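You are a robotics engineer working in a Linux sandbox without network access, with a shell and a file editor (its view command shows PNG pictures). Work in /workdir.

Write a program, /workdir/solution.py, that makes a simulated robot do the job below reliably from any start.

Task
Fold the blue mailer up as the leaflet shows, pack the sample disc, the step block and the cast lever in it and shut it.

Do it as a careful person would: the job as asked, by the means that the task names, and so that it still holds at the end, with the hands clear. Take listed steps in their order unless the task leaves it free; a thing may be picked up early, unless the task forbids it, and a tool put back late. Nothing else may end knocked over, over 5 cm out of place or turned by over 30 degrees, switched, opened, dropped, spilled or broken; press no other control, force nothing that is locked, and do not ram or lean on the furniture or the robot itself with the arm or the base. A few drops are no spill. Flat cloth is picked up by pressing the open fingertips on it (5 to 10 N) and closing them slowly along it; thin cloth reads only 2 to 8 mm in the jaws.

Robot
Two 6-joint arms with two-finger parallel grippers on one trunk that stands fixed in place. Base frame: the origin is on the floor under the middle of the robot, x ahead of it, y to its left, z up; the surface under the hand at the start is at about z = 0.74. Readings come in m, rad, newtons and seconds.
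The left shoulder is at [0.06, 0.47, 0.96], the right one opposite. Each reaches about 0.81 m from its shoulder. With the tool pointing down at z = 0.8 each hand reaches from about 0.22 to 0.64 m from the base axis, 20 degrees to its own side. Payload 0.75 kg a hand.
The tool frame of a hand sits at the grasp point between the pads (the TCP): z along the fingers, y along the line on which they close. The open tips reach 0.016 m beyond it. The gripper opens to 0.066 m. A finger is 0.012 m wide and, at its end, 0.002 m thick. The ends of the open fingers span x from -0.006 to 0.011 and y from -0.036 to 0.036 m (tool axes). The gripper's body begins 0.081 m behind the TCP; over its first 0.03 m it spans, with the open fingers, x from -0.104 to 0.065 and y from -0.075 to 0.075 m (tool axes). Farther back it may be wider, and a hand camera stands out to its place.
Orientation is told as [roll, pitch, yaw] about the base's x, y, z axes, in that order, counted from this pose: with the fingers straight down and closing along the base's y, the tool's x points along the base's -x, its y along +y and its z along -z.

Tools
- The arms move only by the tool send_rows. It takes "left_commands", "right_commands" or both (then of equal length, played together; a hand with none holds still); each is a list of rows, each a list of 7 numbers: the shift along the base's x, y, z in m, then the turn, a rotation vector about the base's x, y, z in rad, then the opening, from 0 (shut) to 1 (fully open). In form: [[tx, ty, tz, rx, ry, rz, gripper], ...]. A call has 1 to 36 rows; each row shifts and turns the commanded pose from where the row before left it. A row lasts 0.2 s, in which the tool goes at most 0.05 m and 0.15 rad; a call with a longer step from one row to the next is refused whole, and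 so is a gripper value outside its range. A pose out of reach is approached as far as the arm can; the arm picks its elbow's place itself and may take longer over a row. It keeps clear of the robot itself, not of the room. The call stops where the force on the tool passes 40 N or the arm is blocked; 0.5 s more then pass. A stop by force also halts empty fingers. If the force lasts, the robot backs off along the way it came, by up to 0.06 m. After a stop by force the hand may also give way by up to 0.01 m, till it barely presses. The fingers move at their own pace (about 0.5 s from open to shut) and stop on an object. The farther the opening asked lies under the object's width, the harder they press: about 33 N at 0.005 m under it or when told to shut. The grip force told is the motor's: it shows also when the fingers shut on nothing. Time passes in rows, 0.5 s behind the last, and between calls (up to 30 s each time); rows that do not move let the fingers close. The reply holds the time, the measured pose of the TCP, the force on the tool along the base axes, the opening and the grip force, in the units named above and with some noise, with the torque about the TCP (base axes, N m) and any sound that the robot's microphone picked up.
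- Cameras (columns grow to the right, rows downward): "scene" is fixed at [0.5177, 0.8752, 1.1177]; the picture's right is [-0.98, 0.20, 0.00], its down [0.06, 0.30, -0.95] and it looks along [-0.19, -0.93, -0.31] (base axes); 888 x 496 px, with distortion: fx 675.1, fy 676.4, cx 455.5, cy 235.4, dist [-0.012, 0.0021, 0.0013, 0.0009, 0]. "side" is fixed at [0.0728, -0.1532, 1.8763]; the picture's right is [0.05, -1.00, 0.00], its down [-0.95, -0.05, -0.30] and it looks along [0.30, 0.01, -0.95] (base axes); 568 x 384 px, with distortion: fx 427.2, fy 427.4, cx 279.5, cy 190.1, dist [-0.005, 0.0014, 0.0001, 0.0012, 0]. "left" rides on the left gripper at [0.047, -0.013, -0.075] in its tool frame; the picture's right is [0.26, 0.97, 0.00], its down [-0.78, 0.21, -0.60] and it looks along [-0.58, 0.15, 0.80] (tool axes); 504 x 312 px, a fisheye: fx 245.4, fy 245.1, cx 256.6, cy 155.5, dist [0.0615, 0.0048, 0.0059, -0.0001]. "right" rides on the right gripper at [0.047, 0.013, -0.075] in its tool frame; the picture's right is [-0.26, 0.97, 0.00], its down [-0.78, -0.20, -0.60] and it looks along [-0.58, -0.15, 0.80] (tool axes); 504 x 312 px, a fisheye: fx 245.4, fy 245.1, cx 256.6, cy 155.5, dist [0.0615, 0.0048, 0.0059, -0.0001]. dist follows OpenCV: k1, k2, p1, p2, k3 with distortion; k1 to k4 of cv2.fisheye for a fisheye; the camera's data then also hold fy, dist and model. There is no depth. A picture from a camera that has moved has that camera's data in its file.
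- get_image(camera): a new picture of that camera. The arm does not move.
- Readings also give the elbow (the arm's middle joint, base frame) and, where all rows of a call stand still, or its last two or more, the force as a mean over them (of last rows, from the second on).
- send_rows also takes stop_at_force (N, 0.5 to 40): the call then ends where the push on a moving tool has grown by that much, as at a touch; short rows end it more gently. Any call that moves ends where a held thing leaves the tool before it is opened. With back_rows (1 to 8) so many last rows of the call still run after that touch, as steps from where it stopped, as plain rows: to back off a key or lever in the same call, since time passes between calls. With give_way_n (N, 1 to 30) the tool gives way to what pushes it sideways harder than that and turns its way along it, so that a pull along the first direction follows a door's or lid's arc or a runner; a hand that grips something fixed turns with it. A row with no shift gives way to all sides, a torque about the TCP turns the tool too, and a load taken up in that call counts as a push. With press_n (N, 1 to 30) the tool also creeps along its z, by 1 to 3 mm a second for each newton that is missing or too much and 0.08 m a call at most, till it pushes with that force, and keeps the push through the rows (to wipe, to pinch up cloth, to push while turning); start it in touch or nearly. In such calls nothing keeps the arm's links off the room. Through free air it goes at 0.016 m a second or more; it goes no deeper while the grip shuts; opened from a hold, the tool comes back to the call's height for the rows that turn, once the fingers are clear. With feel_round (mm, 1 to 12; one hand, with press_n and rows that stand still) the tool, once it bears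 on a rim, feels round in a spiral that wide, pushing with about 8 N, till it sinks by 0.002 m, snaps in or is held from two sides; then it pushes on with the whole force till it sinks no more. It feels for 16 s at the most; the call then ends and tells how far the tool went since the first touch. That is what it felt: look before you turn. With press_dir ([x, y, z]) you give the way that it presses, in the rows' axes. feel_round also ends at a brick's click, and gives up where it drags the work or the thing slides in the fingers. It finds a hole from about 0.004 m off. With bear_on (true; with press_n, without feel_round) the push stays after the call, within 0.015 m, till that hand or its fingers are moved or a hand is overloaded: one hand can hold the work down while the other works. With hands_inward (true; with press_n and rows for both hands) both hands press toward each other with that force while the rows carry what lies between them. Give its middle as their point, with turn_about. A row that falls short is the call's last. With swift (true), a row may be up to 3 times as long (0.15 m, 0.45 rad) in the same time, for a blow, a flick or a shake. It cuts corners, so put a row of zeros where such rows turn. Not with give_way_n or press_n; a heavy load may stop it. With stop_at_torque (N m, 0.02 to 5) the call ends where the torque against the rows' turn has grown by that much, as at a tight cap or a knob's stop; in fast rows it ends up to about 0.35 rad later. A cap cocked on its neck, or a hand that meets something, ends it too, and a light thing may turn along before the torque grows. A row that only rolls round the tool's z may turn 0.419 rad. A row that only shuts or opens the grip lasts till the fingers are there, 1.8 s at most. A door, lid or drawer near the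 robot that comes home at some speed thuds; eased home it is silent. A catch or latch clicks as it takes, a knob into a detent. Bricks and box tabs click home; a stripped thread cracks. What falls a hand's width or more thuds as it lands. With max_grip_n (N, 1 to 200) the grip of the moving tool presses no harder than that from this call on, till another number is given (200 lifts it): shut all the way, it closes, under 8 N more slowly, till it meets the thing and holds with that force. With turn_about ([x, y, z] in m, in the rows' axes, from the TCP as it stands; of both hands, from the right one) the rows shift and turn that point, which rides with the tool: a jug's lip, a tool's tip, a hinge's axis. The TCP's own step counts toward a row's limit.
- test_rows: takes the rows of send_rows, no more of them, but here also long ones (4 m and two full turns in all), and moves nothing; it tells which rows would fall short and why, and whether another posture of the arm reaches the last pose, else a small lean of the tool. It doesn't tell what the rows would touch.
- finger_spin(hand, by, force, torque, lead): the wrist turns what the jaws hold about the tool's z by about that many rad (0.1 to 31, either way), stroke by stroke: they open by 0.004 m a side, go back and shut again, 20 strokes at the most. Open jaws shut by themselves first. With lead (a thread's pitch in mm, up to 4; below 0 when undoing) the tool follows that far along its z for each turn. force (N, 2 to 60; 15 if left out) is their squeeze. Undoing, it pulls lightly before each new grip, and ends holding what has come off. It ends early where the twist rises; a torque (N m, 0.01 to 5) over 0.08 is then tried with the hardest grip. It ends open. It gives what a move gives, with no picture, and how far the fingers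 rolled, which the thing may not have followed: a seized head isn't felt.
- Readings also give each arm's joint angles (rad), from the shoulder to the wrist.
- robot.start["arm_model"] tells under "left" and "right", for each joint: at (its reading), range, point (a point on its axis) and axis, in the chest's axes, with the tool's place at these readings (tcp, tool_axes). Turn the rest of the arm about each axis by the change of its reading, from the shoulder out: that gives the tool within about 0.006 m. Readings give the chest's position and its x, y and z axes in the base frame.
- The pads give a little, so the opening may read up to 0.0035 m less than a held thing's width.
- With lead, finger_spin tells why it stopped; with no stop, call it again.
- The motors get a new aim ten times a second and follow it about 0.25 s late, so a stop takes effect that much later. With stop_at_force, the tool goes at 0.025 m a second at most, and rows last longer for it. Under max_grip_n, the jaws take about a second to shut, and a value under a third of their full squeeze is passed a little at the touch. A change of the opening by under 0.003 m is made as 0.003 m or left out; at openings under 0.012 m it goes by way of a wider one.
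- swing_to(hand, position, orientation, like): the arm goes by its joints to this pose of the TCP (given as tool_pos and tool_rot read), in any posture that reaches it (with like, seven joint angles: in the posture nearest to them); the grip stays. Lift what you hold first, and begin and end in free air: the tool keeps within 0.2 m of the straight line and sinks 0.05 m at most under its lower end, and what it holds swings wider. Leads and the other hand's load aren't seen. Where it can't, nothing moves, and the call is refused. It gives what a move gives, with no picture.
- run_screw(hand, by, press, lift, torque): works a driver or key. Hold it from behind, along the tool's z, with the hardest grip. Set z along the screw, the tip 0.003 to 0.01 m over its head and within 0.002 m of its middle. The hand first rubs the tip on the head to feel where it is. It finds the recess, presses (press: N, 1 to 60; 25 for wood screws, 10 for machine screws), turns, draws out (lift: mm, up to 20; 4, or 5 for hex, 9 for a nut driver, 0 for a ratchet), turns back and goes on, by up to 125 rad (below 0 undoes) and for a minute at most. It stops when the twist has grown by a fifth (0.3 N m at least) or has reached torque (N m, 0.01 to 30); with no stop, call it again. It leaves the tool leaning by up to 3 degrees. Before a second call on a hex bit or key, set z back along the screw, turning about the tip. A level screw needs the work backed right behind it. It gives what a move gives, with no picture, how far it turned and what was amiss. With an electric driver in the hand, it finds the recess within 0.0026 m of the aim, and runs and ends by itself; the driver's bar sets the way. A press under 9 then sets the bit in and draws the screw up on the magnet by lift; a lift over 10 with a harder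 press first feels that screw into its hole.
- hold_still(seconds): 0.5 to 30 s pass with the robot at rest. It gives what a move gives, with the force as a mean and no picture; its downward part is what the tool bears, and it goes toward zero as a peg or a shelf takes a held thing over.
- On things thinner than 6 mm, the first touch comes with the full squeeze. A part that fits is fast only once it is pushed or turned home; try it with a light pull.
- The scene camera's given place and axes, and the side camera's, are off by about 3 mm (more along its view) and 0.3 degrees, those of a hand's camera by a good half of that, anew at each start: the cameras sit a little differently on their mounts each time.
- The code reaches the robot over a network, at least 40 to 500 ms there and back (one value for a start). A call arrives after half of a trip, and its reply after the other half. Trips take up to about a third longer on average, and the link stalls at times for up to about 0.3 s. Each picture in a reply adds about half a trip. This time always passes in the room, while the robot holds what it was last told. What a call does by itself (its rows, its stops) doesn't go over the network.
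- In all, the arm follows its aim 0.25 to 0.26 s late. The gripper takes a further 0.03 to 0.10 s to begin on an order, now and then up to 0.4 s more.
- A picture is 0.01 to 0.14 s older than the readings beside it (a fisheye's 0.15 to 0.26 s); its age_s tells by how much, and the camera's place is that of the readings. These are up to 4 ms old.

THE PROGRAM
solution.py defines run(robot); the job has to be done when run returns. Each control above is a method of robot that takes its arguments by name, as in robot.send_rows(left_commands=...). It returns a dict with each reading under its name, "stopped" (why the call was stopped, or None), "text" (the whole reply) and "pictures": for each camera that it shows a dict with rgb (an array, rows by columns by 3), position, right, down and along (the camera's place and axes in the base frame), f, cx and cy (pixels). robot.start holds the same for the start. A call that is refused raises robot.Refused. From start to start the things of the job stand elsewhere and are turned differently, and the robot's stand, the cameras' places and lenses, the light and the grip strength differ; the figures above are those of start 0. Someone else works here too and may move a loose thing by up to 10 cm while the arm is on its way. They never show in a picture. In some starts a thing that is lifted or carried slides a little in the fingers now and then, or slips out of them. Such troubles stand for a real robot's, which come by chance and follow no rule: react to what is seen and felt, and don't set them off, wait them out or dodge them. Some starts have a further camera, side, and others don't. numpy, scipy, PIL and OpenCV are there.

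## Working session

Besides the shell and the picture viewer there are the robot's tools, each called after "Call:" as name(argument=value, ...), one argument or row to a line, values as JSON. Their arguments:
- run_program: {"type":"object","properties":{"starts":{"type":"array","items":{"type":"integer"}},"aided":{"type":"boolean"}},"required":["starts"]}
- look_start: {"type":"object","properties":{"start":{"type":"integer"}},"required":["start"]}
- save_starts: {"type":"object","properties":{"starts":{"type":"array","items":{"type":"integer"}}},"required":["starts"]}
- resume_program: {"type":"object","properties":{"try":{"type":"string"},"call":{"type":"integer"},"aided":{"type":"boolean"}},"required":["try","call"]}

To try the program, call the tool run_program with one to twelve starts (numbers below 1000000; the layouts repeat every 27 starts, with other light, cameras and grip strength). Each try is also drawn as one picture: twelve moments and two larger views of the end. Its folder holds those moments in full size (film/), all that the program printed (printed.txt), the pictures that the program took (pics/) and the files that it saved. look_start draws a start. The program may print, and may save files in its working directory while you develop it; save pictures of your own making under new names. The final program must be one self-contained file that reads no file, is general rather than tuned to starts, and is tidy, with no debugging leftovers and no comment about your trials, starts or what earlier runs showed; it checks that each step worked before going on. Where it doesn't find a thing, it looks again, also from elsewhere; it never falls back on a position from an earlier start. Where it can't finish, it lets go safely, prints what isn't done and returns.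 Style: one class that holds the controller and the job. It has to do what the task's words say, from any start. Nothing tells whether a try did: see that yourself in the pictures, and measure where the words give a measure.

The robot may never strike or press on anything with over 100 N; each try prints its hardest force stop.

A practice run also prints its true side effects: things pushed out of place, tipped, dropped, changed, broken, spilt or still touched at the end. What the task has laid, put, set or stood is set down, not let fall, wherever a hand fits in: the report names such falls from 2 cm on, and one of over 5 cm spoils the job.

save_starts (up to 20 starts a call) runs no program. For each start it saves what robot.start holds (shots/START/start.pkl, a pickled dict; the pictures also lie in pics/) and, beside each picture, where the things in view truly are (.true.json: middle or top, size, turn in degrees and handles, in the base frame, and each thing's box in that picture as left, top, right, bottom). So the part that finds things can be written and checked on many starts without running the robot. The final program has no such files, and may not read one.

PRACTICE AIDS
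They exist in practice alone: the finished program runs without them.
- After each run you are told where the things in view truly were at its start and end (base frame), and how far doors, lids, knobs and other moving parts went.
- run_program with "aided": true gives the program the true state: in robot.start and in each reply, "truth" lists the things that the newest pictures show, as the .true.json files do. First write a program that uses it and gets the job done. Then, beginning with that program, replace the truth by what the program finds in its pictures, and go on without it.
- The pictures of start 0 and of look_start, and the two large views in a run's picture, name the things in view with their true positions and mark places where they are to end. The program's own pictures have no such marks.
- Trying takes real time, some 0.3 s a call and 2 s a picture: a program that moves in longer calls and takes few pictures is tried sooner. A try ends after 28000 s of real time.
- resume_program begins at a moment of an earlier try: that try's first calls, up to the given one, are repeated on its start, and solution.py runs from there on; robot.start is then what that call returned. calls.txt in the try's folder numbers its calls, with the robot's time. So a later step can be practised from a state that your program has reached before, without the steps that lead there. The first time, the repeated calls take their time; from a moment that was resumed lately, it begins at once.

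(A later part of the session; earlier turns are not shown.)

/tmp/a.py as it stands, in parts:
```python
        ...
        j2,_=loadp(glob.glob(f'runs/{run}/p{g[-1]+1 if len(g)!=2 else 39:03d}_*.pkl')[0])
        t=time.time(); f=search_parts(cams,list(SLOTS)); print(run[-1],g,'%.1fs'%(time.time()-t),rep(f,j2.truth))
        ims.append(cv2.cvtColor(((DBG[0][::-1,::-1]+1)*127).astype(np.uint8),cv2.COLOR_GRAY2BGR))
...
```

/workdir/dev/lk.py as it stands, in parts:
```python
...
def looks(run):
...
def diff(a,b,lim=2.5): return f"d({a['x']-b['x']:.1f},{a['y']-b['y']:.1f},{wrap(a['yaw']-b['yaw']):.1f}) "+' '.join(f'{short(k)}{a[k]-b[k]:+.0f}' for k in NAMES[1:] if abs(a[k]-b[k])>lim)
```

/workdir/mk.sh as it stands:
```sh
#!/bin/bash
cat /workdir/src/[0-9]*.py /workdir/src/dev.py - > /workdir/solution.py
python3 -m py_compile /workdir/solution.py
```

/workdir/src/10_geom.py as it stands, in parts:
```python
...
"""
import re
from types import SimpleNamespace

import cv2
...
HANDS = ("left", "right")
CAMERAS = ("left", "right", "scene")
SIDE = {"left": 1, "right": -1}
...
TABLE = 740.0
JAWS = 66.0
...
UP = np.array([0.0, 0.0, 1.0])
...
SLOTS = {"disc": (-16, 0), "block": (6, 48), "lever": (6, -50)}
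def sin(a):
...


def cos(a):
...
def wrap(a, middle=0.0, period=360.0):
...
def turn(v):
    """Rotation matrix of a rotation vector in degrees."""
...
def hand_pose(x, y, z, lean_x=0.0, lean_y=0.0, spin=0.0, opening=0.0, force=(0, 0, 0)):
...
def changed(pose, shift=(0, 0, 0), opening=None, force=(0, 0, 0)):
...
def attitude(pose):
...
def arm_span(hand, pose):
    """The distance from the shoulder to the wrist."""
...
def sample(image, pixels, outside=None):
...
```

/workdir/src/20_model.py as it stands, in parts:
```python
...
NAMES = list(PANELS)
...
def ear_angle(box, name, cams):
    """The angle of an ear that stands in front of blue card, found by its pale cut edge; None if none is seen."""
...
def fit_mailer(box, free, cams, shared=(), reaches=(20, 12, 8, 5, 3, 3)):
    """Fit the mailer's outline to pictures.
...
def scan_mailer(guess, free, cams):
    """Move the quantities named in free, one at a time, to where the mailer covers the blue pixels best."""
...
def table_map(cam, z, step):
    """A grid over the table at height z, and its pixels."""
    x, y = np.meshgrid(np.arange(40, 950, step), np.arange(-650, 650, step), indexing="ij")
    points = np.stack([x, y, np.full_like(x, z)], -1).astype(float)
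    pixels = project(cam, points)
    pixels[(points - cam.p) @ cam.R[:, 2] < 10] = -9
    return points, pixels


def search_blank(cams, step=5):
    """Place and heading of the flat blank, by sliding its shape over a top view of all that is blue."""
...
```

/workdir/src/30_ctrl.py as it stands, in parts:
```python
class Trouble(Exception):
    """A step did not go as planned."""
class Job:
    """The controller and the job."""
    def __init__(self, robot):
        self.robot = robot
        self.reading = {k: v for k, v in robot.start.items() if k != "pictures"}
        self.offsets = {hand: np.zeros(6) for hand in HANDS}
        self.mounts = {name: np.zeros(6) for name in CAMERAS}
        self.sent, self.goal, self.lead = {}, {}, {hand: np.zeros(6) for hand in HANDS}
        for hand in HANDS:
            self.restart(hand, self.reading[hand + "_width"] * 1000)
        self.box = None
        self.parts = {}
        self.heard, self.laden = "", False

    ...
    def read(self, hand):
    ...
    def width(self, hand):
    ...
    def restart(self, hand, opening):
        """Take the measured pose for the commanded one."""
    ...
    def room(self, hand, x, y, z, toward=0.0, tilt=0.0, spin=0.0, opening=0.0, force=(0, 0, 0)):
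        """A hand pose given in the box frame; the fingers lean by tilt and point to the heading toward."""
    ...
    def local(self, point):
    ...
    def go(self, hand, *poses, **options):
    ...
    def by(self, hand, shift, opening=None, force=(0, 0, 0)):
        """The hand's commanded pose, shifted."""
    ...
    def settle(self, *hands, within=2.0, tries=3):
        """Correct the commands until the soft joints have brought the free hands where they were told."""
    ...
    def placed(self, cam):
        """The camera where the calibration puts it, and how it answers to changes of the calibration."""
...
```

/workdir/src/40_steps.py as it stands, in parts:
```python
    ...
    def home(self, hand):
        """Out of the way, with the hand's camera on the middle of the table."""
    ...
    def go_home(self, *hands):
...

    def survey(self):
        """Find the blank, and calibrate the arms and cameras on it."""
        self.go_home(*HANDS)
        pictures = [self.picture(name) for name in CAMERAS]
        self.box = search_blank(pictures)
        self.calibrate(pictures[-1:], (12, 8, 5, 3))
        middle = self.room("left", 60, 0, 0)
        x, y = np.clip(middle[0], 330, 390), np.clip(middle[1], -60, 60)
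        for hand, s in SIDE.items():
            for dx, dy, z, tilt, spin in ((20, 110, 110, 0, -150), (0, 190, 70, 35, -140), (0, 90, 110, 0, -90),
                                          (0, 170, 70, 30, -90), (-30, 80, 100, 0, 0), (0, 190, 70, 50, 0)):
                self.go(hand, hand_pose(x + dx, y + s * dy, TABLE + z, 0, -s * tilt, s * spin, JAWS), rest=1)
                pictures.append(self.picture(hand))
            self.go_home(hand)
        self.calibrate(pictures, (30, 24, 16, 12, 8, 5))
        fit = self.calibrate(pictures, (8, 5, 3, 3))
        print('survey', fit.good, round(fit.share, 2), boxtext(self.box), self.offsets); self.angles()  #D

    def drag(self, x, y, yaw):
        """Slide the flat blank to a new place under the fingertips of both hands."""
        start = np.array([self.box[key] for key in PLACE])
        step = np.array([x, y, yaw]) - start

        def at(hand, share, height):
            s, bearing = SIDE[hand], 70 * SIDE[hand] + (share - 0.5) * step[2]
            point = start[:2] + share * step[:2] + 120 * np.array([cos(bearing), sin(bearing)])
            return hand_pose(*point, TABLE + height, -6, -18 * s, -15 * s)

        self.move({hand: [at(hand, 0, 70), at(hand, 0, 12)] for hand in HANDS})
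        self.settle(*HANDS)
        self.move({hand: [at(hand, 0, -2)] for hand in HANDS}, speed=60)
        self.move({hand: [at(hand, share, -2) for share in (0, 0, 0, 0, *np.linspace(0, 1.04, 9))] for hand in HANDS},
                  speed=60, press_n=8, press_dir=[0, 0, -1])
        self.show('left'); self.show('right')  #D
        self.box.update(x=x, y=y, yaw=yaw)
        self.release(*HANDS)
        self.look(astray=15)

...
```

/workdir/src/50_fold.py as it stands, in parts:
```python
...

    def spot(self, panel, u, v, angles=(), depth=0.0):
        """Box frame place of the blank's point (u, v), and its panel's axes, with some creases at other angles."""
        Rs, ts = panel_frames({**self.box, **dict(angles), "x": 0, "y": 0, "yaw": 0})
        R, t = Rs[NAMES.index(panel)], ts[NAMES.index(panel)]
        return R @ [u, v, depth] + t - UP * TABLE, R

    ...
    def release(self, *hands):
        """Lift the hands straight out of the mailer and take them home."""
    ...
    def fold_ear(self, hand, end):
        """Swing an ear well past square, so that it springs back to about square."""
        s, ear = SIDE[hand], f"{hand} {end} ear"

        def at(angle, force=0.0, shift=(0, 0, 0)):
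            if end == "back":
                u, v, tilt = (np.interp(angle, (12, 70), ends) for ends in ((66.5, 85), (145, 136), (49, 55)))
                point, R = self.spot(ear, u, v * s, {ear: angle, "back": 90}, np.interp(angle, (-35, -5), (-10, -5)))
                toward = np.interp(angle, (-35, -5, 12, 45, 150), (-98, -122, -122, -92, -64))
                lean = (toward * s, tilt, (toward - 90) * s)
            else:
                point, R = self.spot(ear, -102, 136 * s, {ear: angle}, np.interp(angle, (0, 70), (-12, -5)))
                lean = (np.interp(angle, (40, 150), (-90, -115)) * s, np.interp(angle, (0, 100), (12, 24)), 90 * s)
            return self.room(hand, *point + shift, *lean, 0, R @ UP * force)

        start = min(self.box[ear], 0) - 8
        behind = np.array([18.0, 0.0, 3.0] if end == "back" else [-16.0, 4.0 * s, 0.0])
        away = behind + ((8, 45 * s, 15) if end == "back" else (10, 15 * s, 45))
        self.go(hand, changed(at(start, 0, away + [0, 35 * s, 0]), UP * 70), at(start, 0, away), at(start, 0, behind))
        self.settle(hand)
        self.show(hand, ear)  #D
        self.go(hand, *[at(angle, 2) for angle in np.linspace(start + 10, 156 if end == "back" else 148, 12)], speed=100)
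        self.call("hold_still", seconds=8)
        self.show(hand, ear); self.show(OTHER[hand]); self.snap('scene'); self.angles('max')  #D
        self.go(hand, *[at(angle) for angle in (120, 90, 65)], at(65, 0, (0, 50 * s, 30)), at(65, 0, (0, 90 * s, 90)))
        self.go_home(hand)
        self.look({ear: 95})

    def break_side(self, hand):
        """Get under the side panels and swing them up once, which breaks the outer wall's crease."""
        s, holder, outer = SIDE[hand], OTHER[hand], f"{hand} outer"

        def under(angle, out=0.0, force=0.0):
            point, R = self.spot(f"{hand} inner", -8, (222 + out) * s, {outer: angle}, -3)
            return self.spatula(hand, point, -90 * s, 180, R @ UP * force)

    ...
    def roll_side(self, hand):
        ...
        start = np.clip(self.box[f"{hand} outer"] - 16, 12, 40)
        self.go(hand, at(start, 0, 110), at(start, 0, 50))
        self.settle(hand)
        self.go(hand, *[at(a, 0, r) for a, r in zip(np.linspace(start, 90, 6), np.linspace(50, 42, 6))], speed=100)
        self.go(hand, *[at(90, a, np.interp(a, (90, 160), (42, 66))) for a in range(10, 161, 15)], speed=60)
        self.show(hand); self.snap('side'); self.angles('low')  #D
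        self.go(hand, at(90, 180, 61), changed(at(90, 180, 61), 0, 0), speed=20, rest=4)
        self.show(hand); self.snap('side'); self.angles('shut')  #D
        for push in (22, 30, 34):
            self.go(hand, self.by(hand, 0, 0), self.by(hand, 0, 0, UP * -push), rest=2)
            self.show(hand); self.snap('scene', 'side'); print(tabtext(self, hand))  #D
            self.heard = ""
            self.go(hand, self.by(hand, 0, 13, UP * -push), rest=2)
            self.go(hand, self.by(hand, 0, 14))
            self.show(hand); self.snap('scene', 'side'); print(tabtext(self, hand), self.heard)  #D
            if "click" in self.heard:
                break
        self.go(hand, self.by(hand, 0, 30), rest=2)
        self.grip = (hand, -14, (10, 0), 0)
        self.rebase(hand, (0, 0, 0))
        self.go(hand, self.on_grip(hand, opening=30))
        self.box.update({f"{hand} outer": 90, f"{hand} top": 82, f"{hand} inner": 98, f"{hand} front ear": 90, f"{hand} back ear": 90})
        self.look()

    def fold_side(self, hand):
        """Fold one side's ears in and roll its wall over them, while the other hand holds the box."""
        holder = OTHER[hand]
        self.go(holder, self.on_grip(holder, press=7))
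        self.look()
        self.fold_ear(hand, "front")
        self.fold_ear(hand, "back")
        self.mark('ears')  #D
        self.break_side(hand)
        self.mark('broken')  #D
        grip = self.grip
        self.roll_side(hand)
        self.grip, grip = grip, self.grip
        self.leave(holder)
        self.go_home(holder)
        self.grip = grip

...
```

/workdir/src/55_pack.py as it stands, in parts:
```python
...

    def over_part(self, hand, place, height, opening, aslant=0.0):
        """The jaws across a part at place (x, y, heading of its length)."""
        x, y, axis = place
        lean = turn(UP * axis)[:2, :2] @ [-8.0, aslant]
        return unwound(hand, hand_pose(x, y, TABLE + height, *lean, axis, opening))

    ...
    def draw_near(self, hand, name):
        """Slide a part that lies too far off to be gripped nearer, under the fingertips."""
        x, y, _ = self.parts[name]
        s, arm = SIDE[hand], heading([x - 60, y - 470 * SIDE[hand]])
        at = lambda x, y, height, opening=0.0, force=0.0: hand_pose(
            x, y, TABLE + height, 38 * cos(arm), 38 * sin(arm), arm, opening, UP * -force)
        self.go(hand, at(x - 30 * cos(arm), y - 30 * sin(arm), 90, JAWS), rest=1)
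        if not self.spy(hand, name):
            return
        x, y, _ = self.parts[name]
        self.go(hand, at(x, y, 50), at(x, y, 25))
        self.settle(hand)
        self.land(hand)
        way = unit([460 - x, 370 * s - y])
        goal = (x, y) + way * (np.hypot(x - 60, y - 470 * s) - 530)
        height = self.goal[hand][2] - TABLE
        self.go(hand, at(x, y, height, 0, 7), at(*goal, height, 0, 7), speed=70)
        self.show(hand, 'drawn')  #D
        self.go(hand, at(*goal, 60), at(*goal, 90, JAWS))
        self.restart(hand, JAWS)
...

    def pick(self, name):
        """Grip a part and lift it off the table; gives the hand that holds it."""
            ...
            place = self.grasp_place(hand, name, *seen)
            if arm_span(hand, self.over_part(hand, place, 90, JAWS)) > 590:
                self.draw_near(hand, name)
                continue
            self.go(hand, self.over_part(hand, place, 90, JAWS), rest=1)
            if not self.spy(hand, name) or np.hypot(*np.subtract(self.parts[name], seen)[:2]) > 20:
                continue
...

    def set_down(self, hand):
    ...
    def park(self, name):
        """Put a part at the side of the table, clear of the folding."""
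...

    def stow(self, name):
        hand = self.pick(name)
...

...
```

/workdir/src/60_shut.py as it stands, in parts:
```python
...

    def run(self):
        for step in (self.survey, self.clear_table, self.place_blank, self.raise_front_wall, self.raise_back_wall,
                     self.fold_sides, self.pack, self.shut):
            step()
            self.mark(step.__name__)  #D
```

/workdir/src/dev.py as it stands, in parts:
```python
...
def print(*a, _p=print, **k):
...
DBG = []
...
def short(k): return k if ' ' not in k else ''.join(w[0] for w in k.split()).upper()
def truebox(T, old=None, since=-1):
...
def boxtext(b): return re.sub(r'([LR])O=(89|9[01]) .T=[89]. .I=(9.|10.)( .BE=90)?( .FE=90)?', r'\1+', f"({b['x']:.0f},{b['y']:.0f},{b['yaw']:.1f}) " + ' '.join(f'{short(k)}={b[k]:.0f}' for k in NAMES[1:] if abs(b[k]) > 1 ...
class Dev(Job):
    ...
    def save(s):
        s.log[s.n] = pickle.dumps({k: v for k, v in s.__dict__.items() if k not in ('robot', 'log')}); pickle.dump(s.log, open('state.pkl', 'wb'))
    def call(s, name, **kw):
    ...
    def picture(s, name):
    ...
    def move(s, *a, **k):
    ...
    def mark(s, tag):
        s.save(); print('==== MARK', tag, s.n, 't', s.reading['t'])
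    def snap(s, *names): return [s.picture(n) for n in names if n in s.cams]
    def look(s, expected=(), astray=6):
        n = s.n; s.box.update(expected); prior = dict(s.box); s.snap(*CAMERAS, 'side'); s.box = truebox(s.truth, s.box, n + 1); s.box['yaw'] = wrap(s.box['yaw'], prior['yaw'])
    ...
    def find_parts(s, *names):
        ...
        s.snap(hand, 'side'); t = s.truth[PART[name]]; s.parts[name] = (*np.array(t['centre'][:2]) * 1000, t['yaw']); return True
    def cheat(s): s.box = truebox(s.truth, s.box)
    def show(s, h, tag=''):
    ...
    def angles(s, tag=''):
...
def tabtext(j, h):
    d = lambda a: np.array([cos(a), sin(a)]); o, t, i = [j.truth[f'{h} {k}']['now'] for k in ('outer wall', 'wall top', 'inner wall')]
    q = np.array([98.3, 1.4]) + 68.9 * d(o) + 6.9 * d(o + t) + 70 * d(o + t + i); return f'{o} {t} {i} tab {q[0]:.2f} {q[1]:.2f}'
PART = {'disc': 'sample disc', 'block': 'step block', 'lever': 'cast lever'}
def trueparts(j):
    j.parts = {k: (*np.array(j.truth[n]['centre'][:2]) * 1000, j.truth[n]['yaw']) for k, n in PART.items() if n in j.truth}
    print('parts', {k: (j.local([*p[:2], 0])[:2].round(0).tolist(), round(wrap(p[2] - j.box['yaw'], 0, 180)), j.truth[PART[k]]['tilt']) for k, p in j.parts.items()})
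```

View /workdir/v/m.png

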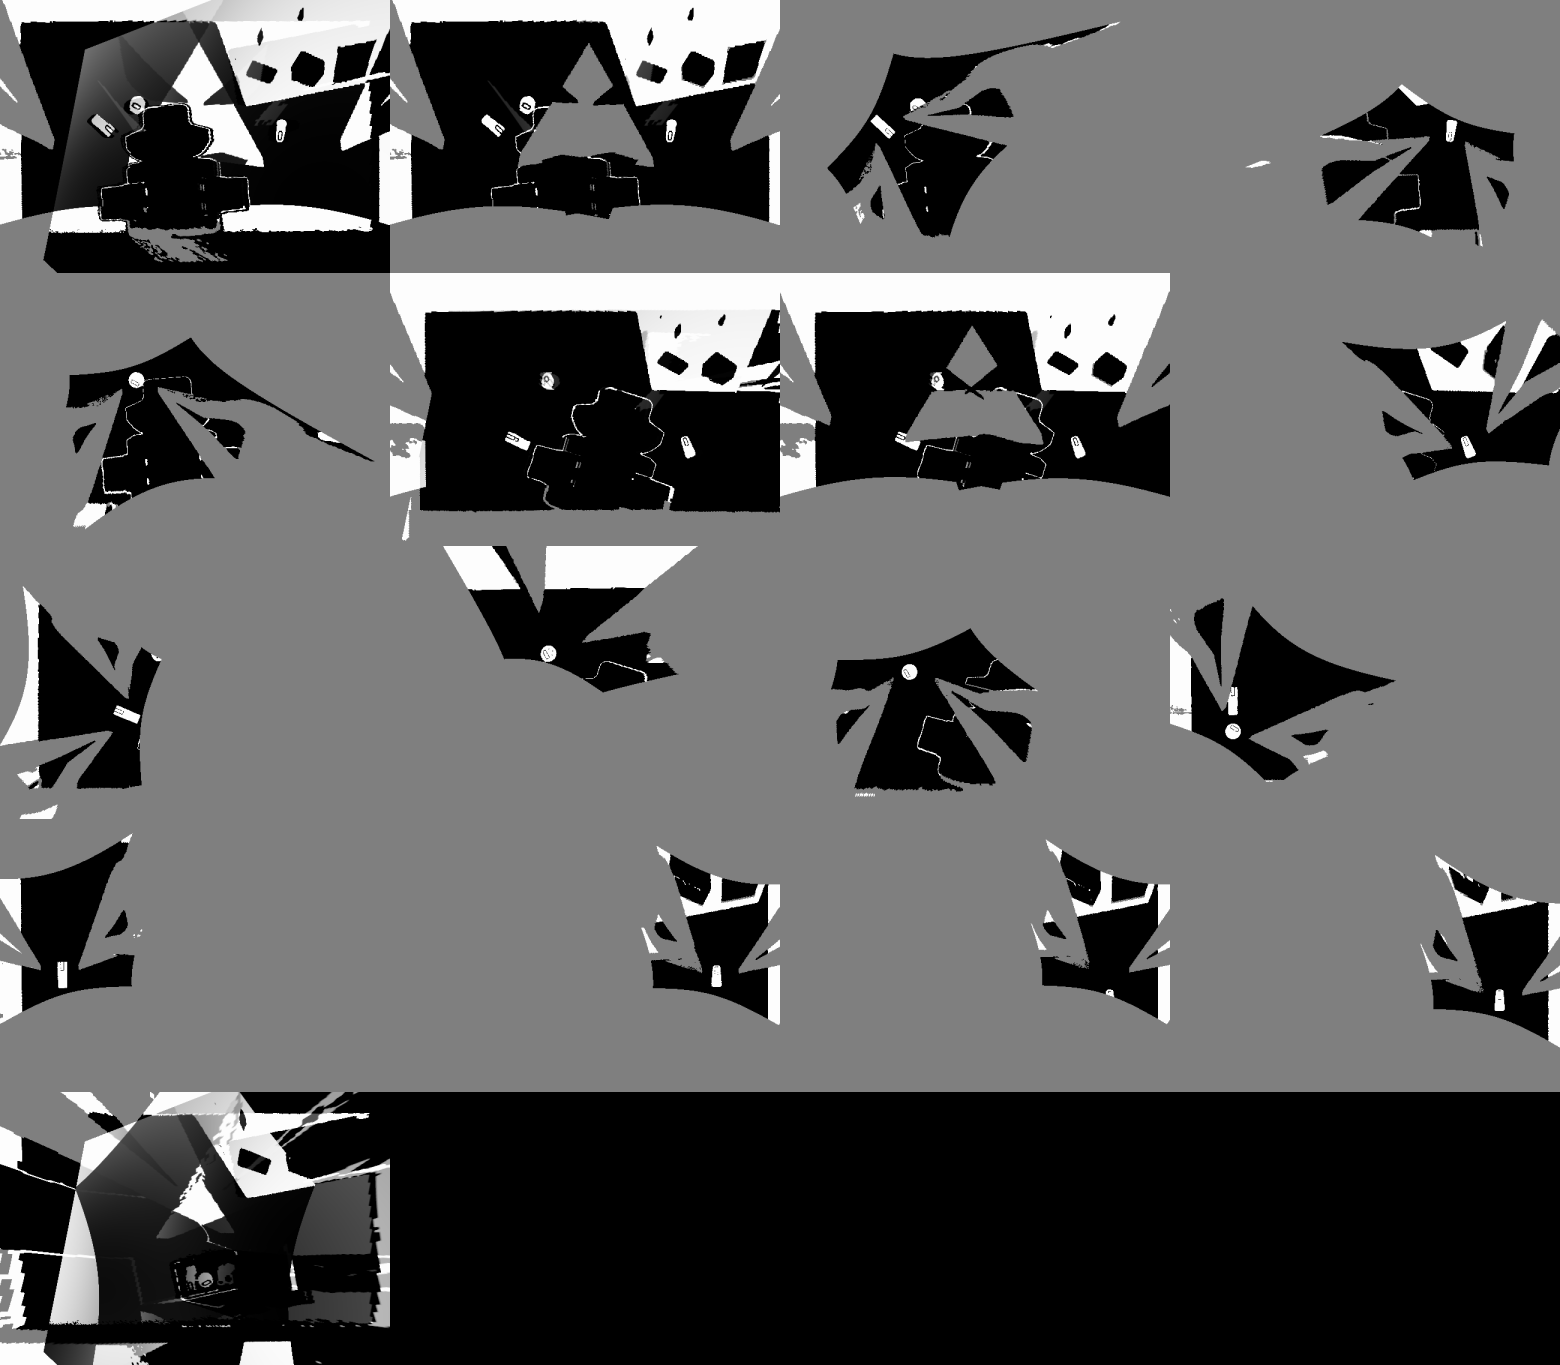

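```bash
cd /workdir; cat > src/25_parts.py <<'EOF'

# --------------------------------------------------------------------------------- parts

OUTLINES = {"disc": [(25 * cos(a), 25 * sin(a)) for a in range(0, 360, 15)],
            "block": [(-41, -15), (41, -15), (41, 15), (-41, 15)],
            "lever": [(-36, -11), (-31, -17.5), (31, -13), (36, -8), (36, 8), (31, 13), (-31, 17.5), (-36, 11)]}


def part_votes(cam, pixels):
    """At the pixels: 1 for a grey part or its yellow label, -1 for table or card, 0 for the dark robot."""
    seen = sample(cam.warmth, pixels, 9)
    table = max(np.arange(0.045, 0.16, 0.004),
                key=lambda level: (abs(seen - level) < 0.01).sum() + 0.2 * (abs(seen - level + 0.29) < 0.02).sum())
    warmth, square = cam.warmth - table, np.ones((3, 3))
    grey = (-0.16 < warmth) & (warmth < -0.045)
    dark = cv2.dilate((grey & (cam.light < 0.42 * np.percentile(cam.light, 90))).astype(np.uint8), square)
    label = cv2.dilate((warmth > 0.08).astype(np.uint8), square, iterations=2)
    return sample(np.where(dark, 0, np.where(grey | label, 1, -1)).astype(np.float32), pixels, 0)


def search_parts(cams, names, wanted, step=2):
    """Fit the parts to a top view of the table where wanted(points) holds: name -> (score, x, y, heading of its length)."""
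    total, weight, size = 0, 1e-6, 56 // step
    for cam in cams:
        points, pixels = table_map(cam, TABLE + 9, step)
        votes = part_votes(cam, pixels)
        trust = ((cam.p[2] - TABLE) * 100 / ((points - cam.p) ** 2).sum(-1)) ** 2
        total, weight = total + votes * trust, weight + abs(votes) * trust
    view = cv2.copyMakeBorder((total / weight).astype(np.float32), *[size] * 4, cv2.BORDER_CONSTANT, value=0)
    scores, axes, allowed = {}, {}, wanted(points)
    for name in names:
        headings, maps = np.arange(0, {"disc": 1, "block": 180, "lever": 360}[name], 5), []
        for axis in headings:
            corners = (np.array(OUTLINES[name]) @ turn(UP * axis)[:2, :2].T)[:, ::-1] / step + size
            inside = cv2.fillConvexPoly(np.zeros((2 * size + 1,) * 2, np.float32), np.round(corners * 16).astype(np.int32), 1, shift=4)
            ring = inside - cv2.dilate(inside, cv2.getStructuringElement(cv2.MORPH_ELLIPSE, (24 // step + 1,) * 2))
            a, b = (cv2.matchTemplate(view, shape / abs(shape).sum(), cv2.TM_CCORR) for shape in (inside, ring))
            maps.append(np.maximum(a, 0) * np.maximum(b, 0) * allowed)
        scores[name], axes[name] = np.sqrt(np.max(maps, 0)), headings[np.argmax(maps, 0)]

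    def assign(order):
        found, free = {}, np.ones(points.shape[:2])
        for name in order:
            at = np.unravel_index((scores[name] * free).argmax(), free.shape)
            found[name] = (float(scores[name][at]), *points[at][:2], float(axes[name][at]))
            free *= np.linalg.norm(points - points[at], axis=-1) > 28
        return found

    DBG[:] = [view[size:-size, size:-size]]  #D
    return max(map(assign, permutations(names)), key=lambda found: sum(place[0] ** 2 for place in found.values()))

EOF
python3 - <<'EOF'
p='src/10_geom.py'; s=open(p).read()
s=s.replace("import re\n","import re\nfrom itertools import permutations\n"); open(p,'w').write(s)
p='src/20_model.py'; s=open(p).read()
s=s.replace("np.arange(40, 950, step), np.arange(-650, 650, step)","np.arange(60, 780, step), np.arange(-600, 600, step)"); open(p,'w').write(s)
EOF
sed -i 's/f=search_parts(cams,list(SLOTS))/f=search_parts(cams,list(SLOTS),lambda p:p[...,0]>180)/' /tmp/a.py; python3 /tmp/a.py | cut -c1-200
grep -il "left the tool\|slip" runs/0[56]*/printed.txt | head -20; grep -h -i "left the tool" runs/0[567]*/printed.txt runs/0[567]*/calls.txt | cut -c1-250 | head
```

```text
0 (36, 37, 38) 1.4s  | disc 0.73 d(8,-2,0) | block 0.88 d(5,1,4) | lever 0.88 d(6,0,3)
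0 (36, 37) 1.2s  | disc 0.74 d(12,-2,0) | block 0.89 d(5,1,4) | lever 0.88 d(6,0,3)
0 (41,) 1.2s  | block 0.91 d(1,1,-1) | disc 0.55 d(8,-2,0) | lever 0.51 d(2,572,63)
0 (60,) 0.9s  | lever 0.88 d(6,0,3) | disc 0.37 d(28,-370,0) | block 0.45 d(211,-594,44)
0 (80,) 0.8s  | disc 0.95 d(2,2,0) | lever 0.40 d(-15,-8,86) | block 0.21 d(-5,-862,34)
5 (36, 37, 38) 1.0s  | disc 0.69 d(0,7,0) | block 0.92 d(-2,3,-1) | lever 0.93 d(-2,2,-1)
5 (36, 37) 0.8s  | disc 0.68 d(2,9,0) | lever 0.93 d(-2,2,-1) | block 0.75 d(-2,3,-1)
5 (41,) 0.9s  | lever 0.94 d(0,2,-1) | disc 0.20 d(-16,-349,0) | block 0.38 d(-48,-575,-46)
5 (61,) 0.8s  | block 0.89 d(-2,7,-1) | disc 0.33 d(-216,87,0) | lever 0.48 d(-34,696,65)
5 (82,) 0.8s  | disc 0.87 d(4,3,0) | lever 0.41 d(142,200,-85) | block 0.22 d(128,-317,30)
5 (95,) 0.8s  | disc 0.94 d(-4,6,0) | lever 0.19 d(22,296,-85) | block 0.16 d(18,-553,-85)
0 (562,) 0.8s  | disc 0.94 d(4,-1,0) | block 0.73 d(1,0,-1) | lever 0.45 d(35,876,-9)
0 (596,) 0.9s  | block 0.94 d(3,2,-1) | lever 0.56 d(37,882,6) | disc 0.30 d(84,495,0)
0 (627,) 0.9s  | lever 0.89 d(5,0,1) | disc 0.43 d(417,-380,0) | block 0.58 d(355,-541,88)
0 (635,) 0.9s  | disc 0.46 d(427,-380,0) | block 0.56 d(347,-515,88) | lever 0.55 d(340,-98,-74)
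0 (638,) 0.8s  | lever 0.88 d(6,0,1) | block 0.50 d(347,-511,88) | disc 0.28 d(343,-428,0)
0 (662, 663, 664) 1.2s  | disc 0.44 d(367,-464,0) | lever 0.61 d(332,-357,-87) | block 0.60 d(353,-479,-87)
runs/066_start20/printed.txt
runs/067_start20/printed.txt
   # 390 ['stopped in row 9 (left hand): the held thing left the tool; the commanded pose is now the measured one']
   # 416 ['stopped in row 2 (right hand): the held thing left the tool; the commanded pose is now the measured one']
   # 417 ['stopped in row 1 (right hand): the held thing left the tool; the commanded pose is now the measured one']
   # 413 ['stopped in row 1 (right hand): the held thing left the tool; the commanded pose is now the measured one']
trouble stopped in row 1 (right hand): the held thing left the tool; the commanded pose is now the measured one
   # 423 ['stopped in row 28 (right hand): the held thing left the tool; the commanded pose is now the measured one']
trouble stopped in row 28 (right hand): the held thing left the tool; the commanded pose is now the measured one
```

```bash
cd /workdir; cp -r src src_bak2; python3 - <<'EOF'
def sub(p,a,b,n=1):
    s=open(p).read(); assert a in s,(p,a); open(p,'w').write(s.replace(a,b,n))
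def between(p,a,b,new):
    s=open(p).read(); i=s.index(a); k=s.index(b,i) if b else len(s); open(p,'w').write(s[:i]+new+s[k:])
P='src/30_ctrl.py'
sub(P,'''        self.box = None
        self.parts = {}
''','''        self.box, self.views, self.locked = None, [], []
        self.parts, self.packed = {}, []
''')
s=open(P).read().rstrip('\n')+'''

    def look(self, expected=(), astray=6.0):
        """Measure the mailer's place and its creases; expected gives the angles that are thought to have changed."""
        self.box.update(expected)
        cams = [self.placed(self.picture(name)) for name in CAMERAS]
        self.views = [cam for cam in cams if np.linalg.norm(self.local(cam.p) - UP * 30) > 220]
        fixed = [f"{hand} {part}" for hand in self.locked for part in ("outer", "top", "inner", "front ear", "back ear")]
        fixed += ["front", "back"] * bool(self.locked)
        fits = []
        for spread in (astray, 25.0, 12.0):
            guess = max(fits, key=lambda fit: fit.good).box if len(fits) > 1 else self.box
            loose = {"x": spread, "y": spread, "yaw": spread / 2.5, **dict.fromkeys(expected, 12.0)}
            free = {**{name: 0.3 if name in fixed else 3.0 for name in NAMES[1:]}, **loose}
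            fits.append(fit_mailer(scan_mailer(guess, free if fits else loose, self.views), free, self.views, reaches=(12, 8, 5, 3)))
            if fits[-1].share > 0.7:
                break
        fit = max(fits, key=lambda fit: fit.good)
        self.fit = fit; self.fits = len(fits)  #D
        if fit.share < 0.45:
            raise Trouble("the mailer does not look as expected")
        self.box = fit_mailer(fit.box, {key: spread / 4 for key, spread in free.items()}, cams, reaches=(4, 3)).box

    def look_at_blank(self):
        """Find the flat blank, wherever it lies."""
        cams = [self.placed(self.picture(name)) for name in CAMERAS]
        fit = fit_mailer(search_blank(cams), {"x": 10, "y": 10, "yaw": 3}, cams, reaches=(12, 8, 5, 3))
        self.fit = fit; self.fits = 1  #D
        if fit.share < 0.6:
            raise Trouble("the flat blank was not found")
        self.box = fit.box

'''
open(P,'w').write(s)

P='src/40_steps.py'
sub(P,'''        self.look(astray=15)''','''        self.look_at_blank()''')
sub(P,'''        self.box.update(x=x, y=y, yaw=yaw)
''','')
sub(P,'''    def survey(self):
        """Find the blank, and calibrate the arms and cameras on it."""
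''','''    def let_go(self):
        """Open the jaws a little, back the hands out along their fingers and take them home."""
        self.laden = False
        for hand in HANDS:
            self.restart(hand, min(JAWS, self.width(hand) + 12))
        self.move({hand: [self.goal[hand]] for hand in HANDS}, rest=2)
        self.move({hand: [self.by(hand, attitude(self.goal[hand])[:, 2] * -40)] for hand in HANDS}, speed=100)
        self.release(*HANDS)

    def survey(self):
        """Find the blank, and calibrate the arms and cameras on it."""
''')
sub(P,'''self.angles()  #D
''','''self.angles()  #D
        if fit.share < 0.75:
            raise Trouble("the pictures of the blank do not agree")
''')

P='src/50_fold.py'
sub(P,'''        self.look({ear: 95})
''','''        self.look({ear: 95})
        angle = ear_angle(self.box, ear, self.views)
        print('   ear angle', angle)  #D
        self.box[ear] = angle or scan_mailer({**self.box, ear: 0.0}, {ear: 10.0}, self.views)[ear]
''')
sub(P,'''        self.fold_ear(hand, "front")
        self.fold_ear(hand, "back")
''','''        for end in ("front", "back"):
            self.until(lambda: self.box[f"{hand} {end} ear"] > 65, f"the {hand} {end} ear is not in", self.fold_ear, hand, end)
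''')
sub(P,'''        self.break_side(hand)
''','''        self.until(lambda: self.box[f"{hand} outer"] > 22, f"the {hand} side is not raised", self.break_side, hand)
''')
sub(P,'''{outer: angle}, -3)''','''{outer: angle, f"{hand} top": 0, f"{hand} inner": 0}, -3)''')
sub(P,'''        for push in (22, 30, 34):
''','''        self.heard = ""
        for push in (22, 30, 34):
''')
sub(P,'''            self.heard = ""
            self.go(hand, self.by(hand, 0, 13''','''            self.go(hand, self.by(hand, 0, 13''')
sub(P,'''f"{hand} back ear": 90})
        self.look()
''','''f"{hand} back ear": 90})
        self.box.update(front=90.0, back=90.0)
        self.locked.append(hand)
        self.look()
''')
sub(P,'''    def spot(self''','''    def until(self, done, complaint, action, *arguments):
        """Repeat an action until it has worked."""
        for _ in range(3):
            if done():
                return
            action(*arguments)
        if not done():
            raise Trouble(complaint)

    def spot(self''')

P='src/55_pack.py'
sub(P,'''    def over_part(''','''    def find_parts(self):
        """Look over the table for the parts that are not packed, from more and more places until all are seen."""
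        names, cams = [name for name in SLOTS if name not in self.packed], []

        def on_table(points):
            outside = np.linalg.norm(points[..., :2] - [self.box["x"], self.box["y"]], axis=-1) > 70 * bool(self.locked)
            return outside & (points[..., 0] > 180) & (np.abs(points[..., 1]) < 570)

        for views in (((0, -10), (0, -50)), ((-20, 10), (-15, -90)), ((10, 25), (10, -30))):
            for lean, spin in views:
                self.move({hand: [hand_pose(300, 330 * s, 1000, lean, 0, spin * s, JAWS)] for hand, s in SIDE.items()}, rest=1)
                cams += [self.placed(self.picture(hand)) for hand in HANDS]
            found = search_parts(cams + [self.placed(self.picture("scene"))], names, on_table)
            print('found', partstext(self, found))  #D
            missing = [name for name in names if found[name][0] < 0.6]
            if not missing:
                self.parts.update({name: found[name][1:] for name in names})
                return
        raise Trouble(f"the {missing[0]} is not to be seen on the table")

    def spy(self, hand, name):
        """Measure a part's place from close by; where it is gone, search the table and tell so."""
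        others = [place[:2] for other, place in self.parts.items() if other != name]

        def near(points):
            distances = [np.linalg.norm(points[..., :2] - place, axis=-1) for place in [self.parts[name][:2]] + others]
            return (distances[0] < 110) & (np.min(distances[1:], 0) > 25)

        score, *place = search_parts([self.placed(self.picture(hand))], [name], near)[name]
        print('spy', partstext(self, {name: (score, *place)}))  #D
        if score > 0.65:
            self.parts[name] = tuple(place)
        else:
            self.find_parts()
        return score > 0.65

    def over_part(''')
sub(P,'x - 30 * cos(arm), y - 30 * sin(arm)','x - 55 * cos(arm), y - 55 * sin(arm)')
sub(P,'''            if arm_span(hand, self.over_part(hand, place, 90, JAWS)) > 590:
                self.draw_near(hand, name)
                continue
            self.go(hand, self.over_part(hand, place, 90, JAWS), rest=1)
''','''            view = changed(self.over_part(hand, place, 90, JAWS), turn(UP * place[2]) @ [-15, 0, 0])
            if arm_span(hand, view) > 595:
                self.draw_near(hand, name)
                continue
            self.go(hand, view, rest=1)
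''')
between(P,'    def stow(self',None,'''    def over_slot(self, hand, name, height, opening=0.0, aside=0.0):
        """The jaws over a part's place in the box, or beside the box."""
        x, y = SLOTS[name]
        place = (*self.room(hand, x - 20 * aside, y + aside * (210 * SIDE[hand] - y), 0)[:2], self.box["yaw"] + 180)
        return self.over_part(hand, place, height, opening, -4 * np.sign(y))

    def stow(self, name):
        hand = self.pick(name)
        self.go(hand, self.over_slot(hand, name, 27, 0, 1), speed=150)
        self.settle(hand)
        self.go(hand, self.over_slot(hand, name, 96, 0, 0.85), self.over_slot(hand, name, 96), self.over_slot(hand, name, 20), speed=150)
        self.set_down(hand)
        return hand

    def in_box(self, hand, name):
        """How well a picture from above shows the part in the box, from 0 to 1."""
        def inside(points):
            places = (points[..., :2] - [self.box["x"], self.box["y"]]) @ turn(UP * self.box["yaw"])[:2, :2]
            return (np.abs(places) < [52, 82]).all(-1)

        self.go(hand, self.over_slot(hand, name, 108, JAWS), rest=2)
        found = search_parts([self.placed(self.picture(hand))], self.packed + [name], inside)
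        print('in box', partstext(self, found))  #D
        self.go(hand, self.over_slot(hand, name, 108, JAWS, 1))
        self.go_home(*HANDS)
        return found[name][0]

    def clear_table(self):
        self.find_parts()
        for name in sorted(SLOTS, key=lambda name: -abs(self.parts[name][1])):
            x, y, _ = self.parts[name]
            if abs(y) < 425 or x > 545:
                self.park(name)
                self.go_home(*HANDS)

    def pack(self, name):
        """Put a part in the box, and see that it lies there."""
        try:
            hand = self.stow(name)
        except Trouble as trouble:
            print(f"packing the {name}: {trouble}")
            self.let_go()
            self.look()
            hand = "left" if SLOTS[name][1] >= 0 else "right"
            self.go(hand, self.over_slot(hand, name, 108, JAWS, 1))
        score = self.in_box(hand, name)
        if score < 0.55:
            try:
                self.find_parts()
                return
            except Trouble:
                if score < 0.3:
                    raise
        self.packed.append(name)
        self.parts[name] = (self.box["x"], self.box["y"], 0.0)
        self.look()
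        trueparts(self)  #D

    def pack_parts(self):
        for name in SLOTS:
            self.until(lambda: name in self.packed, f"the {name} is not in the box", self.pack, name)
''')

P='src/60_shut.py'
between(P,'    def run(self)',None,'''    def run(self):
        for step in (self.survey, self.clear_table, self.place_blank, self.raise_front_wall, self.raise_back_wall,
                     self.fold_sides, self.pack_parts, self.shut):
            for tries in range(1, 6):
                try:
                    step()
                    break
                except Trouble as trouble:
                    print('TROUBLE', self.n, step.__name__, trouble)
                    if step != self.clear_table or tries == 5:
                        raise
                    self.let_go()
            self.mark(step.__name__)  #D
''')

P='src/dev.py'
between(P,'    def look(s','    def cheat','''    def logged(s, f, *a, **k):
        n = s.n; prior = dict(s.box)
        try: f(s, *a, **k)
        finally:
            if 'blue mailer' in s.truth:
                t = truebox(s.truth, s.box, n + 1); b = s.box
                d = f"d({b['x']-t['x']:.1f},{b['y']-t['y']:.1f},{wrap(b['yaw']-t['yaw']):.1f}) " + ' '.join(f'{short(k)}={t[k]:.0f}' for k in NAMES[1:] if abs(b[k] - t[k]) > 4.5)
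            else: t = s.box; d = ''
            pickle.dump(({**prior, **(dict(a[0]) if a else {})}, dict(a[0]) if a else {}, a[1] if len(a) > 1 else 6, t, s.goal, sys._getframe(2).f_code.co_name, list(s.locked)), open(f'look{n + 1:03d}.pkl', 'wb'))
            print(f'{n + 1:3d} look', boxtext(s.box), f'[{s.fit.good} {s.fit.share:.2f} x{s.fits}]', d); s.save()
    def look(s, *a): s.logged(Job.look, *a)
    def look_at_blank(s): s.logged(Job.look_at_blank)
''')
sub(P,"if k not in ('robot', 'log')}","if k not in ('robot', 'log', 'views')}")
between(P,'def trueparts',None,'''def trueparts(j):
    print('true parts', {k: (j.local([*np.array(t['centre'][:2]) * 1000, 0])[:2].round(0).tolist(), round(wrap(t['yaw'] - j.box['yaw'], 0, 180)), t['tilt']) for k, n in PART.items() for t in [j.truth.get(n)] if t})
def partstext(j, found):
    o = f'{j.n}'
    for k, (sc, x, y, a) in found.items():
        t = j.truth.get(PART[k]); o += f' | {k} {sc:.2f} ({x:.0f},{y:.0f},{a:.0f})' + (f" d({x-t['centre'][0]*1000:.0f},{y-t['centre'][1]*1000:.0f},{wrap(a-t['yaw'],0,180) if k!='disc' else 0:.0f})" if t else '')
    return o
''')
sub(P,"d = lambda a: np.array([cos(a), sin(a)]); o, t, i","if f'{h} inner wall' not in j.truth: return ''\n    d = lambda a: np.array([cos(a), sin(a)]); o, t, i")
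sub(P,"def snap(s, *names): return [s.picture(n) for n in names if n in s.cams]","def snap(s, *names): return [s.picture(n) for n in names if n in s.cams]")
EOF
cat > /tmp/a.py <<'EOF'
exec(open('/workdir/dev/lk.py').read())
os.chdir('/tmp')
for run in ('072_start0','077_start0'):
  for n,j,cams,prior,expected,astray,true,caller in looks(run):
    if caller=='drag' and n!=115: continue
    it=iter(cams); j.picture=lambda name: next(it); j.box=dict(prior); j.locked=[h for h in HANDS if prior[h+' inner']>80]
    if len(sys.argv)>1 and 1: j.box['x']+=70; j.box['y']-=60; j.box['yaw']+=10
    t=time.time()
    try: Job.look(j,expected,astray) if caller!='drag' else Job.look_at_blank(j)
    except Trouble as e: print(e)
    print(run[-1],n,caller[:9],''.join(c.name[0] for c in getattr(j,'views',[])),f'{j.fit.good} {j.fit.share:.2f} x{j.fits} {time.time()-t:.1f}s',diff(j.box,true))
EOF
python3 /tmp/a.py | cut -c1-200;  python3 /tmp/a.py 1 | cut -c1-200
```

```text
0 115 drag  854 0.94 x1 0.3s d(4.1,1.1,0.6) 
0 237 raise_fro rs 472 0.94 x1 0.2s d(4.1,1.9,0.4) 
0 251 raise_fro s 260 0.96 x1 0.1s d(3.8,-0.4,-0.1) 
0 267 raise_fro lrs 815 0.94 x1 0.3s d(3.8,-0.1,0.3) front+3 LFE-22 RFE-22
0 297 raise_bac ls 229 0.83 x1 0.2s d(4.8,0.7,0.3) LFE+18 RFE+18
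0 315 raise_bac ls 153 0.87 x1 0.2s d(2.2,0.9,0.5) front+4 back-3 lid+4 LFE-6
0 321 raise_bac s 254 0.95 x1 0.1s d(3.3,-0.8,0.5) 
0 339 raise_bac lrs 621 0.87 x1 0.4s d(4.0,-1.7,0.5) front+8 back+3 lid-4 tuck+3 LBE-4 LFE-4 RBE-6 RFE-7
0 354 fold_side ls 618 0.93 x1 0.2s d(4.6,-2.3,0.6) LFE+3
0 364 fold_side ls 579 0.93 x1 0.2s d(4.9,-2.5,0.3) 
0 376 fold_ear ls 649 0.96 x1 0.2s d(5.0,-2.4,0.2) front-3 LFE-7
0 392 fold_ear ls 556 0.81 x1 0.3s d(4.2,-3.4,0.6) RBE+3
0 405 break_sid ls 267 0.72 x1 0.3s d(6.6,1.7,0.4) LBE+93
0 412 break_sid ls 393 0.82 x2 0.7s d(4.6,1.6,0.1) LO-38 LT-9 LI+7 LW-7
0 382 run ls 626 0.98 x1 0.3s d(4.0,-2.4,0.2) 
0 398 fold_ear ls 606 0.97 x1 0.4s d(4.5,-2.7,0.2) LBE+9
0 409 break_sid ls 329 0.88 x1 0.3s d(4.2,-1.7,0.2) 
0 416 break_sid ls 284 0.83 x1 0.3s d(4.4,1.5,0.4) 
0 450 roll_side s 227 0.87 x1 0.2s d(2.3,-5.1,0.3) back-5 lid+6 LT+3 LW+3
0 462 fold_side rs 466 0.84 x1 0.3s d(4.8,-0.3,0.0) 
0 475 fold_ear rs 446 0.83 x1 0.3s d(5.2,-0.2,0.2) RFE-3
0 491 fold_ear rs 479 0.89 x1 0.4s d(4.6,0.6,-0.7) RBE+6
0 504 break_sid rs 291 0.86 x1 0.3s d(4.9,-0.9,-0.1) 
0 511 break_sid rs 324 0.90 x1 0.3s d(4.7,0.0,-0.3) 
0 544 roll_side s 211 0.91 x1 0.2s d(2.6,-5.8,-0.0) RW-3
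0 557 run lrs 661 0.71 x1 0.4s d(3.3,-2.3,-1.0) 
0 591 pack lrs 638 0.73 x1 0.4s d(2.9,-2.4,-0.9) 
0 622 pack lrs 638 0.73 x1 0.3s d(2.8,-2.7,-0.9) 
0 662 pack lrs 642 0.75 x1 0.3s d(2.8,-2.4,-0.9) 
0 672 fold_wing lrs 482 0.72 x2 1.0s d(4.6,-0.4,-0.5) tuck-3
0 689 fold_wing lrs 672 0.71 x1 0.4s d(3.1,-3.2,-0.7) 
0 700 fold_wing lrs 469 0.63 x3 1.6s d(3.5,-3.5,-0.3) lid-3 tuck+5
0 716 fold_wing lrs 668 0.75 x1 0.3s d(3.9,-1.4,-1.0) 
0 724 fold_tuck rs 374 0.83 x1 0.2s d(5.8,1.2,-0.4) 
0 741 fold_tuck rs 164 0.84 x1 0.2s d(6.2,-3.3,-0.2) 
0 779 lower_lid lrs 744 0.81 x1 0.4s d(3.9,-3.3,-0.2) 
0 115 drag  854 0.94 x1 0.5s d(4.1,1.1,0.6) 
0 237 raise_fro rs 473 0.95 x1 0.3s d(4.2,1.4,0.4) 
the mailer does not look as expected
0 251 raise_fro rs 133 0.33 x3 1.9s d(66.0,-67.0,10.0) 
0 267 raise_fro lrs 799 0.92 x1 0.5s d(4.2,-0.4,0.4) front+3 LFE-20 RFE-23
0 297 raise_bac ls 153 0.50 x3 2.0s d(15.9,-5.1,2.9) front+6 lid-5 tuck+6 LO-4 LFE+33 RO+8 RT-19 RI-3 RBE+8 RFE+19
0 315 raise_bac ls 95 0.50 x3 2.0s d(9.2,-51.1,6.7) front+34 back-4 lid+3 LO+47 LBE+3 LFE+32 LW-4 RO-7 RFE+44
0 321 raise_bac ls 273 0.92 x1 0.3s d(3.4,-0.5,0.5) 
0 339 raise_bac lrs 596 0.85 x1 0.7s d(3.9,-1.6,0.6) LBE-3 LFE-3 RFE-6
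0 354 fold_side lrs 705 0.93 x1 0.4s d(4.8,-1.9,0.6) 
0 364 fold_side ls 495 0.79 x3 1.9s d(5.5,-2.3,0.4) RBE+6 RW+11
0 376 fold_ear ls 607 0.95 x1 0.3s d(5.3,-2.7,0.3) front-3 LFE-7
0 392 fold_ear ls 527 0.74 x2 0.9s d(4.2,-3.4,0.6) front-13 back-3 lid+4 LO-3 LI+3 LW+3 RO-4 RT+3 RI+4 RBE+4 RFE+4
the mailer does not look as expected
0 405 break_sid ls 196 0.45 x3 1.0s d(76.0,-58.0,10.0) back+4 LT-4 LI-3 LBE+93
0 412 break_sid ls 310 0.71 x2 0.6s d(6.3,-0.3,0.7) front-4 back+4 lid-6 LO-33 LT-18 LI+6 LW-8 RO-4 RT+3 RI+4
0 382 run ls 548 0.85 x3 1.2s d(4.0,-3.1,0.2) front-3 RW+11
0 398 fold_ear ls 488 0.77 x1 0.2s d(5.3,-2.7,0.4) front-3 LBE+8
0 409 break_sid ls 226 0.69 x3 1.2s d(1.2,-4.6,-0.4) back-6 lid+6 LT-3 LW+19 RO+7 RT+7 RBE+5
the mailer does not look as expected
0 416 break_sid ls 90 0.18 x3 1.1s d(70.0,-61.0,10.0) 
0 450 roll_side ls 234 0.76 x2 0.6s d(3.3,-0.9,0.3) back-5 lid+6 LT+3 LW+4 RBE+6
0 462 fold_side lrs 494 0.85 x1 0.2s d(5.1,-0.0,0.1) 
0 475 fold_ear lrs 475 0.87 x1 0.3s d(5.6,0.2,0.3) RFE-3
0 491 fold_ear lrs 493 0.89 x1 0.2s d(4.8,0.7,-0.6) RBE+6
0 504 break_sid ls 191 0.79 x3 1.3s d(4.4,-1.7,0.2) 
0 511 break_sid lrs 348 0.86 x3 1.8s d(4.5,-0.6,-0.1) RT-6
0 544 roll_side ls 216 0.85 x1 0.2s d(2.6,-6.2,0.1) 
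0 557 run lrs 660 0.73 x1 0.3s d(3.3,-2.6,-0.9) 
0 591 pack lrs 642 0.73 x1 0.3s d(3.0,-2.6,-0.9) 
0 622 pack lrs 642 0.73 x1 0.3s d(2.9,-2.9,-0.9) 
0 662 pack lrs 644 0.75 x1 0.3s d(2.9,-2.7,-0.9) 
0 672 fold_wing lrs 393 0.57 x3 1.5s d(2.9,-0.3,0.5) LW-4 RW+15
0 689 fold_wing lrs 693 0.72 x1 0.3s d(3.1,-3.2,-0.7) RW-23
0 700 fold_wing lrs 443 0.59 x3 1.8s d(3.3,-4.3,-0.7) 
0 716 fold_wing lrs 669 0.75 x1 0.3s d(3.9,-1.4,-1.0) 
0 724 fold_tuck lrs 365 0.77 x3 1.4s d(5.8,0.5,-0.4) lid-3 tuck+4 LW-5
0 741 fold_tuck lrs 159 0.70 x3 1.5s d(6.9,-3.5,-0.3) LW-4
0 779 lower_lid lrs 733 0.80 x1 0.3s d(4.5,-3.5,0.3) tuck-3
```

```bash
cd /workdir; cat > full.sh <<'EOF2'
#!/bin/bash
/workdir/mk.sh <<'EOF'
def run(robot):
    j=Dev(robot)
    try: j.run()
    except Trouble as t: print('GAVE UP',t)
    except Exception:
        import traceback; print(traceback.format_exc())
EOF
EOF2
chmod +x full.sh; ./full.sh
```

```text
(no output)
```

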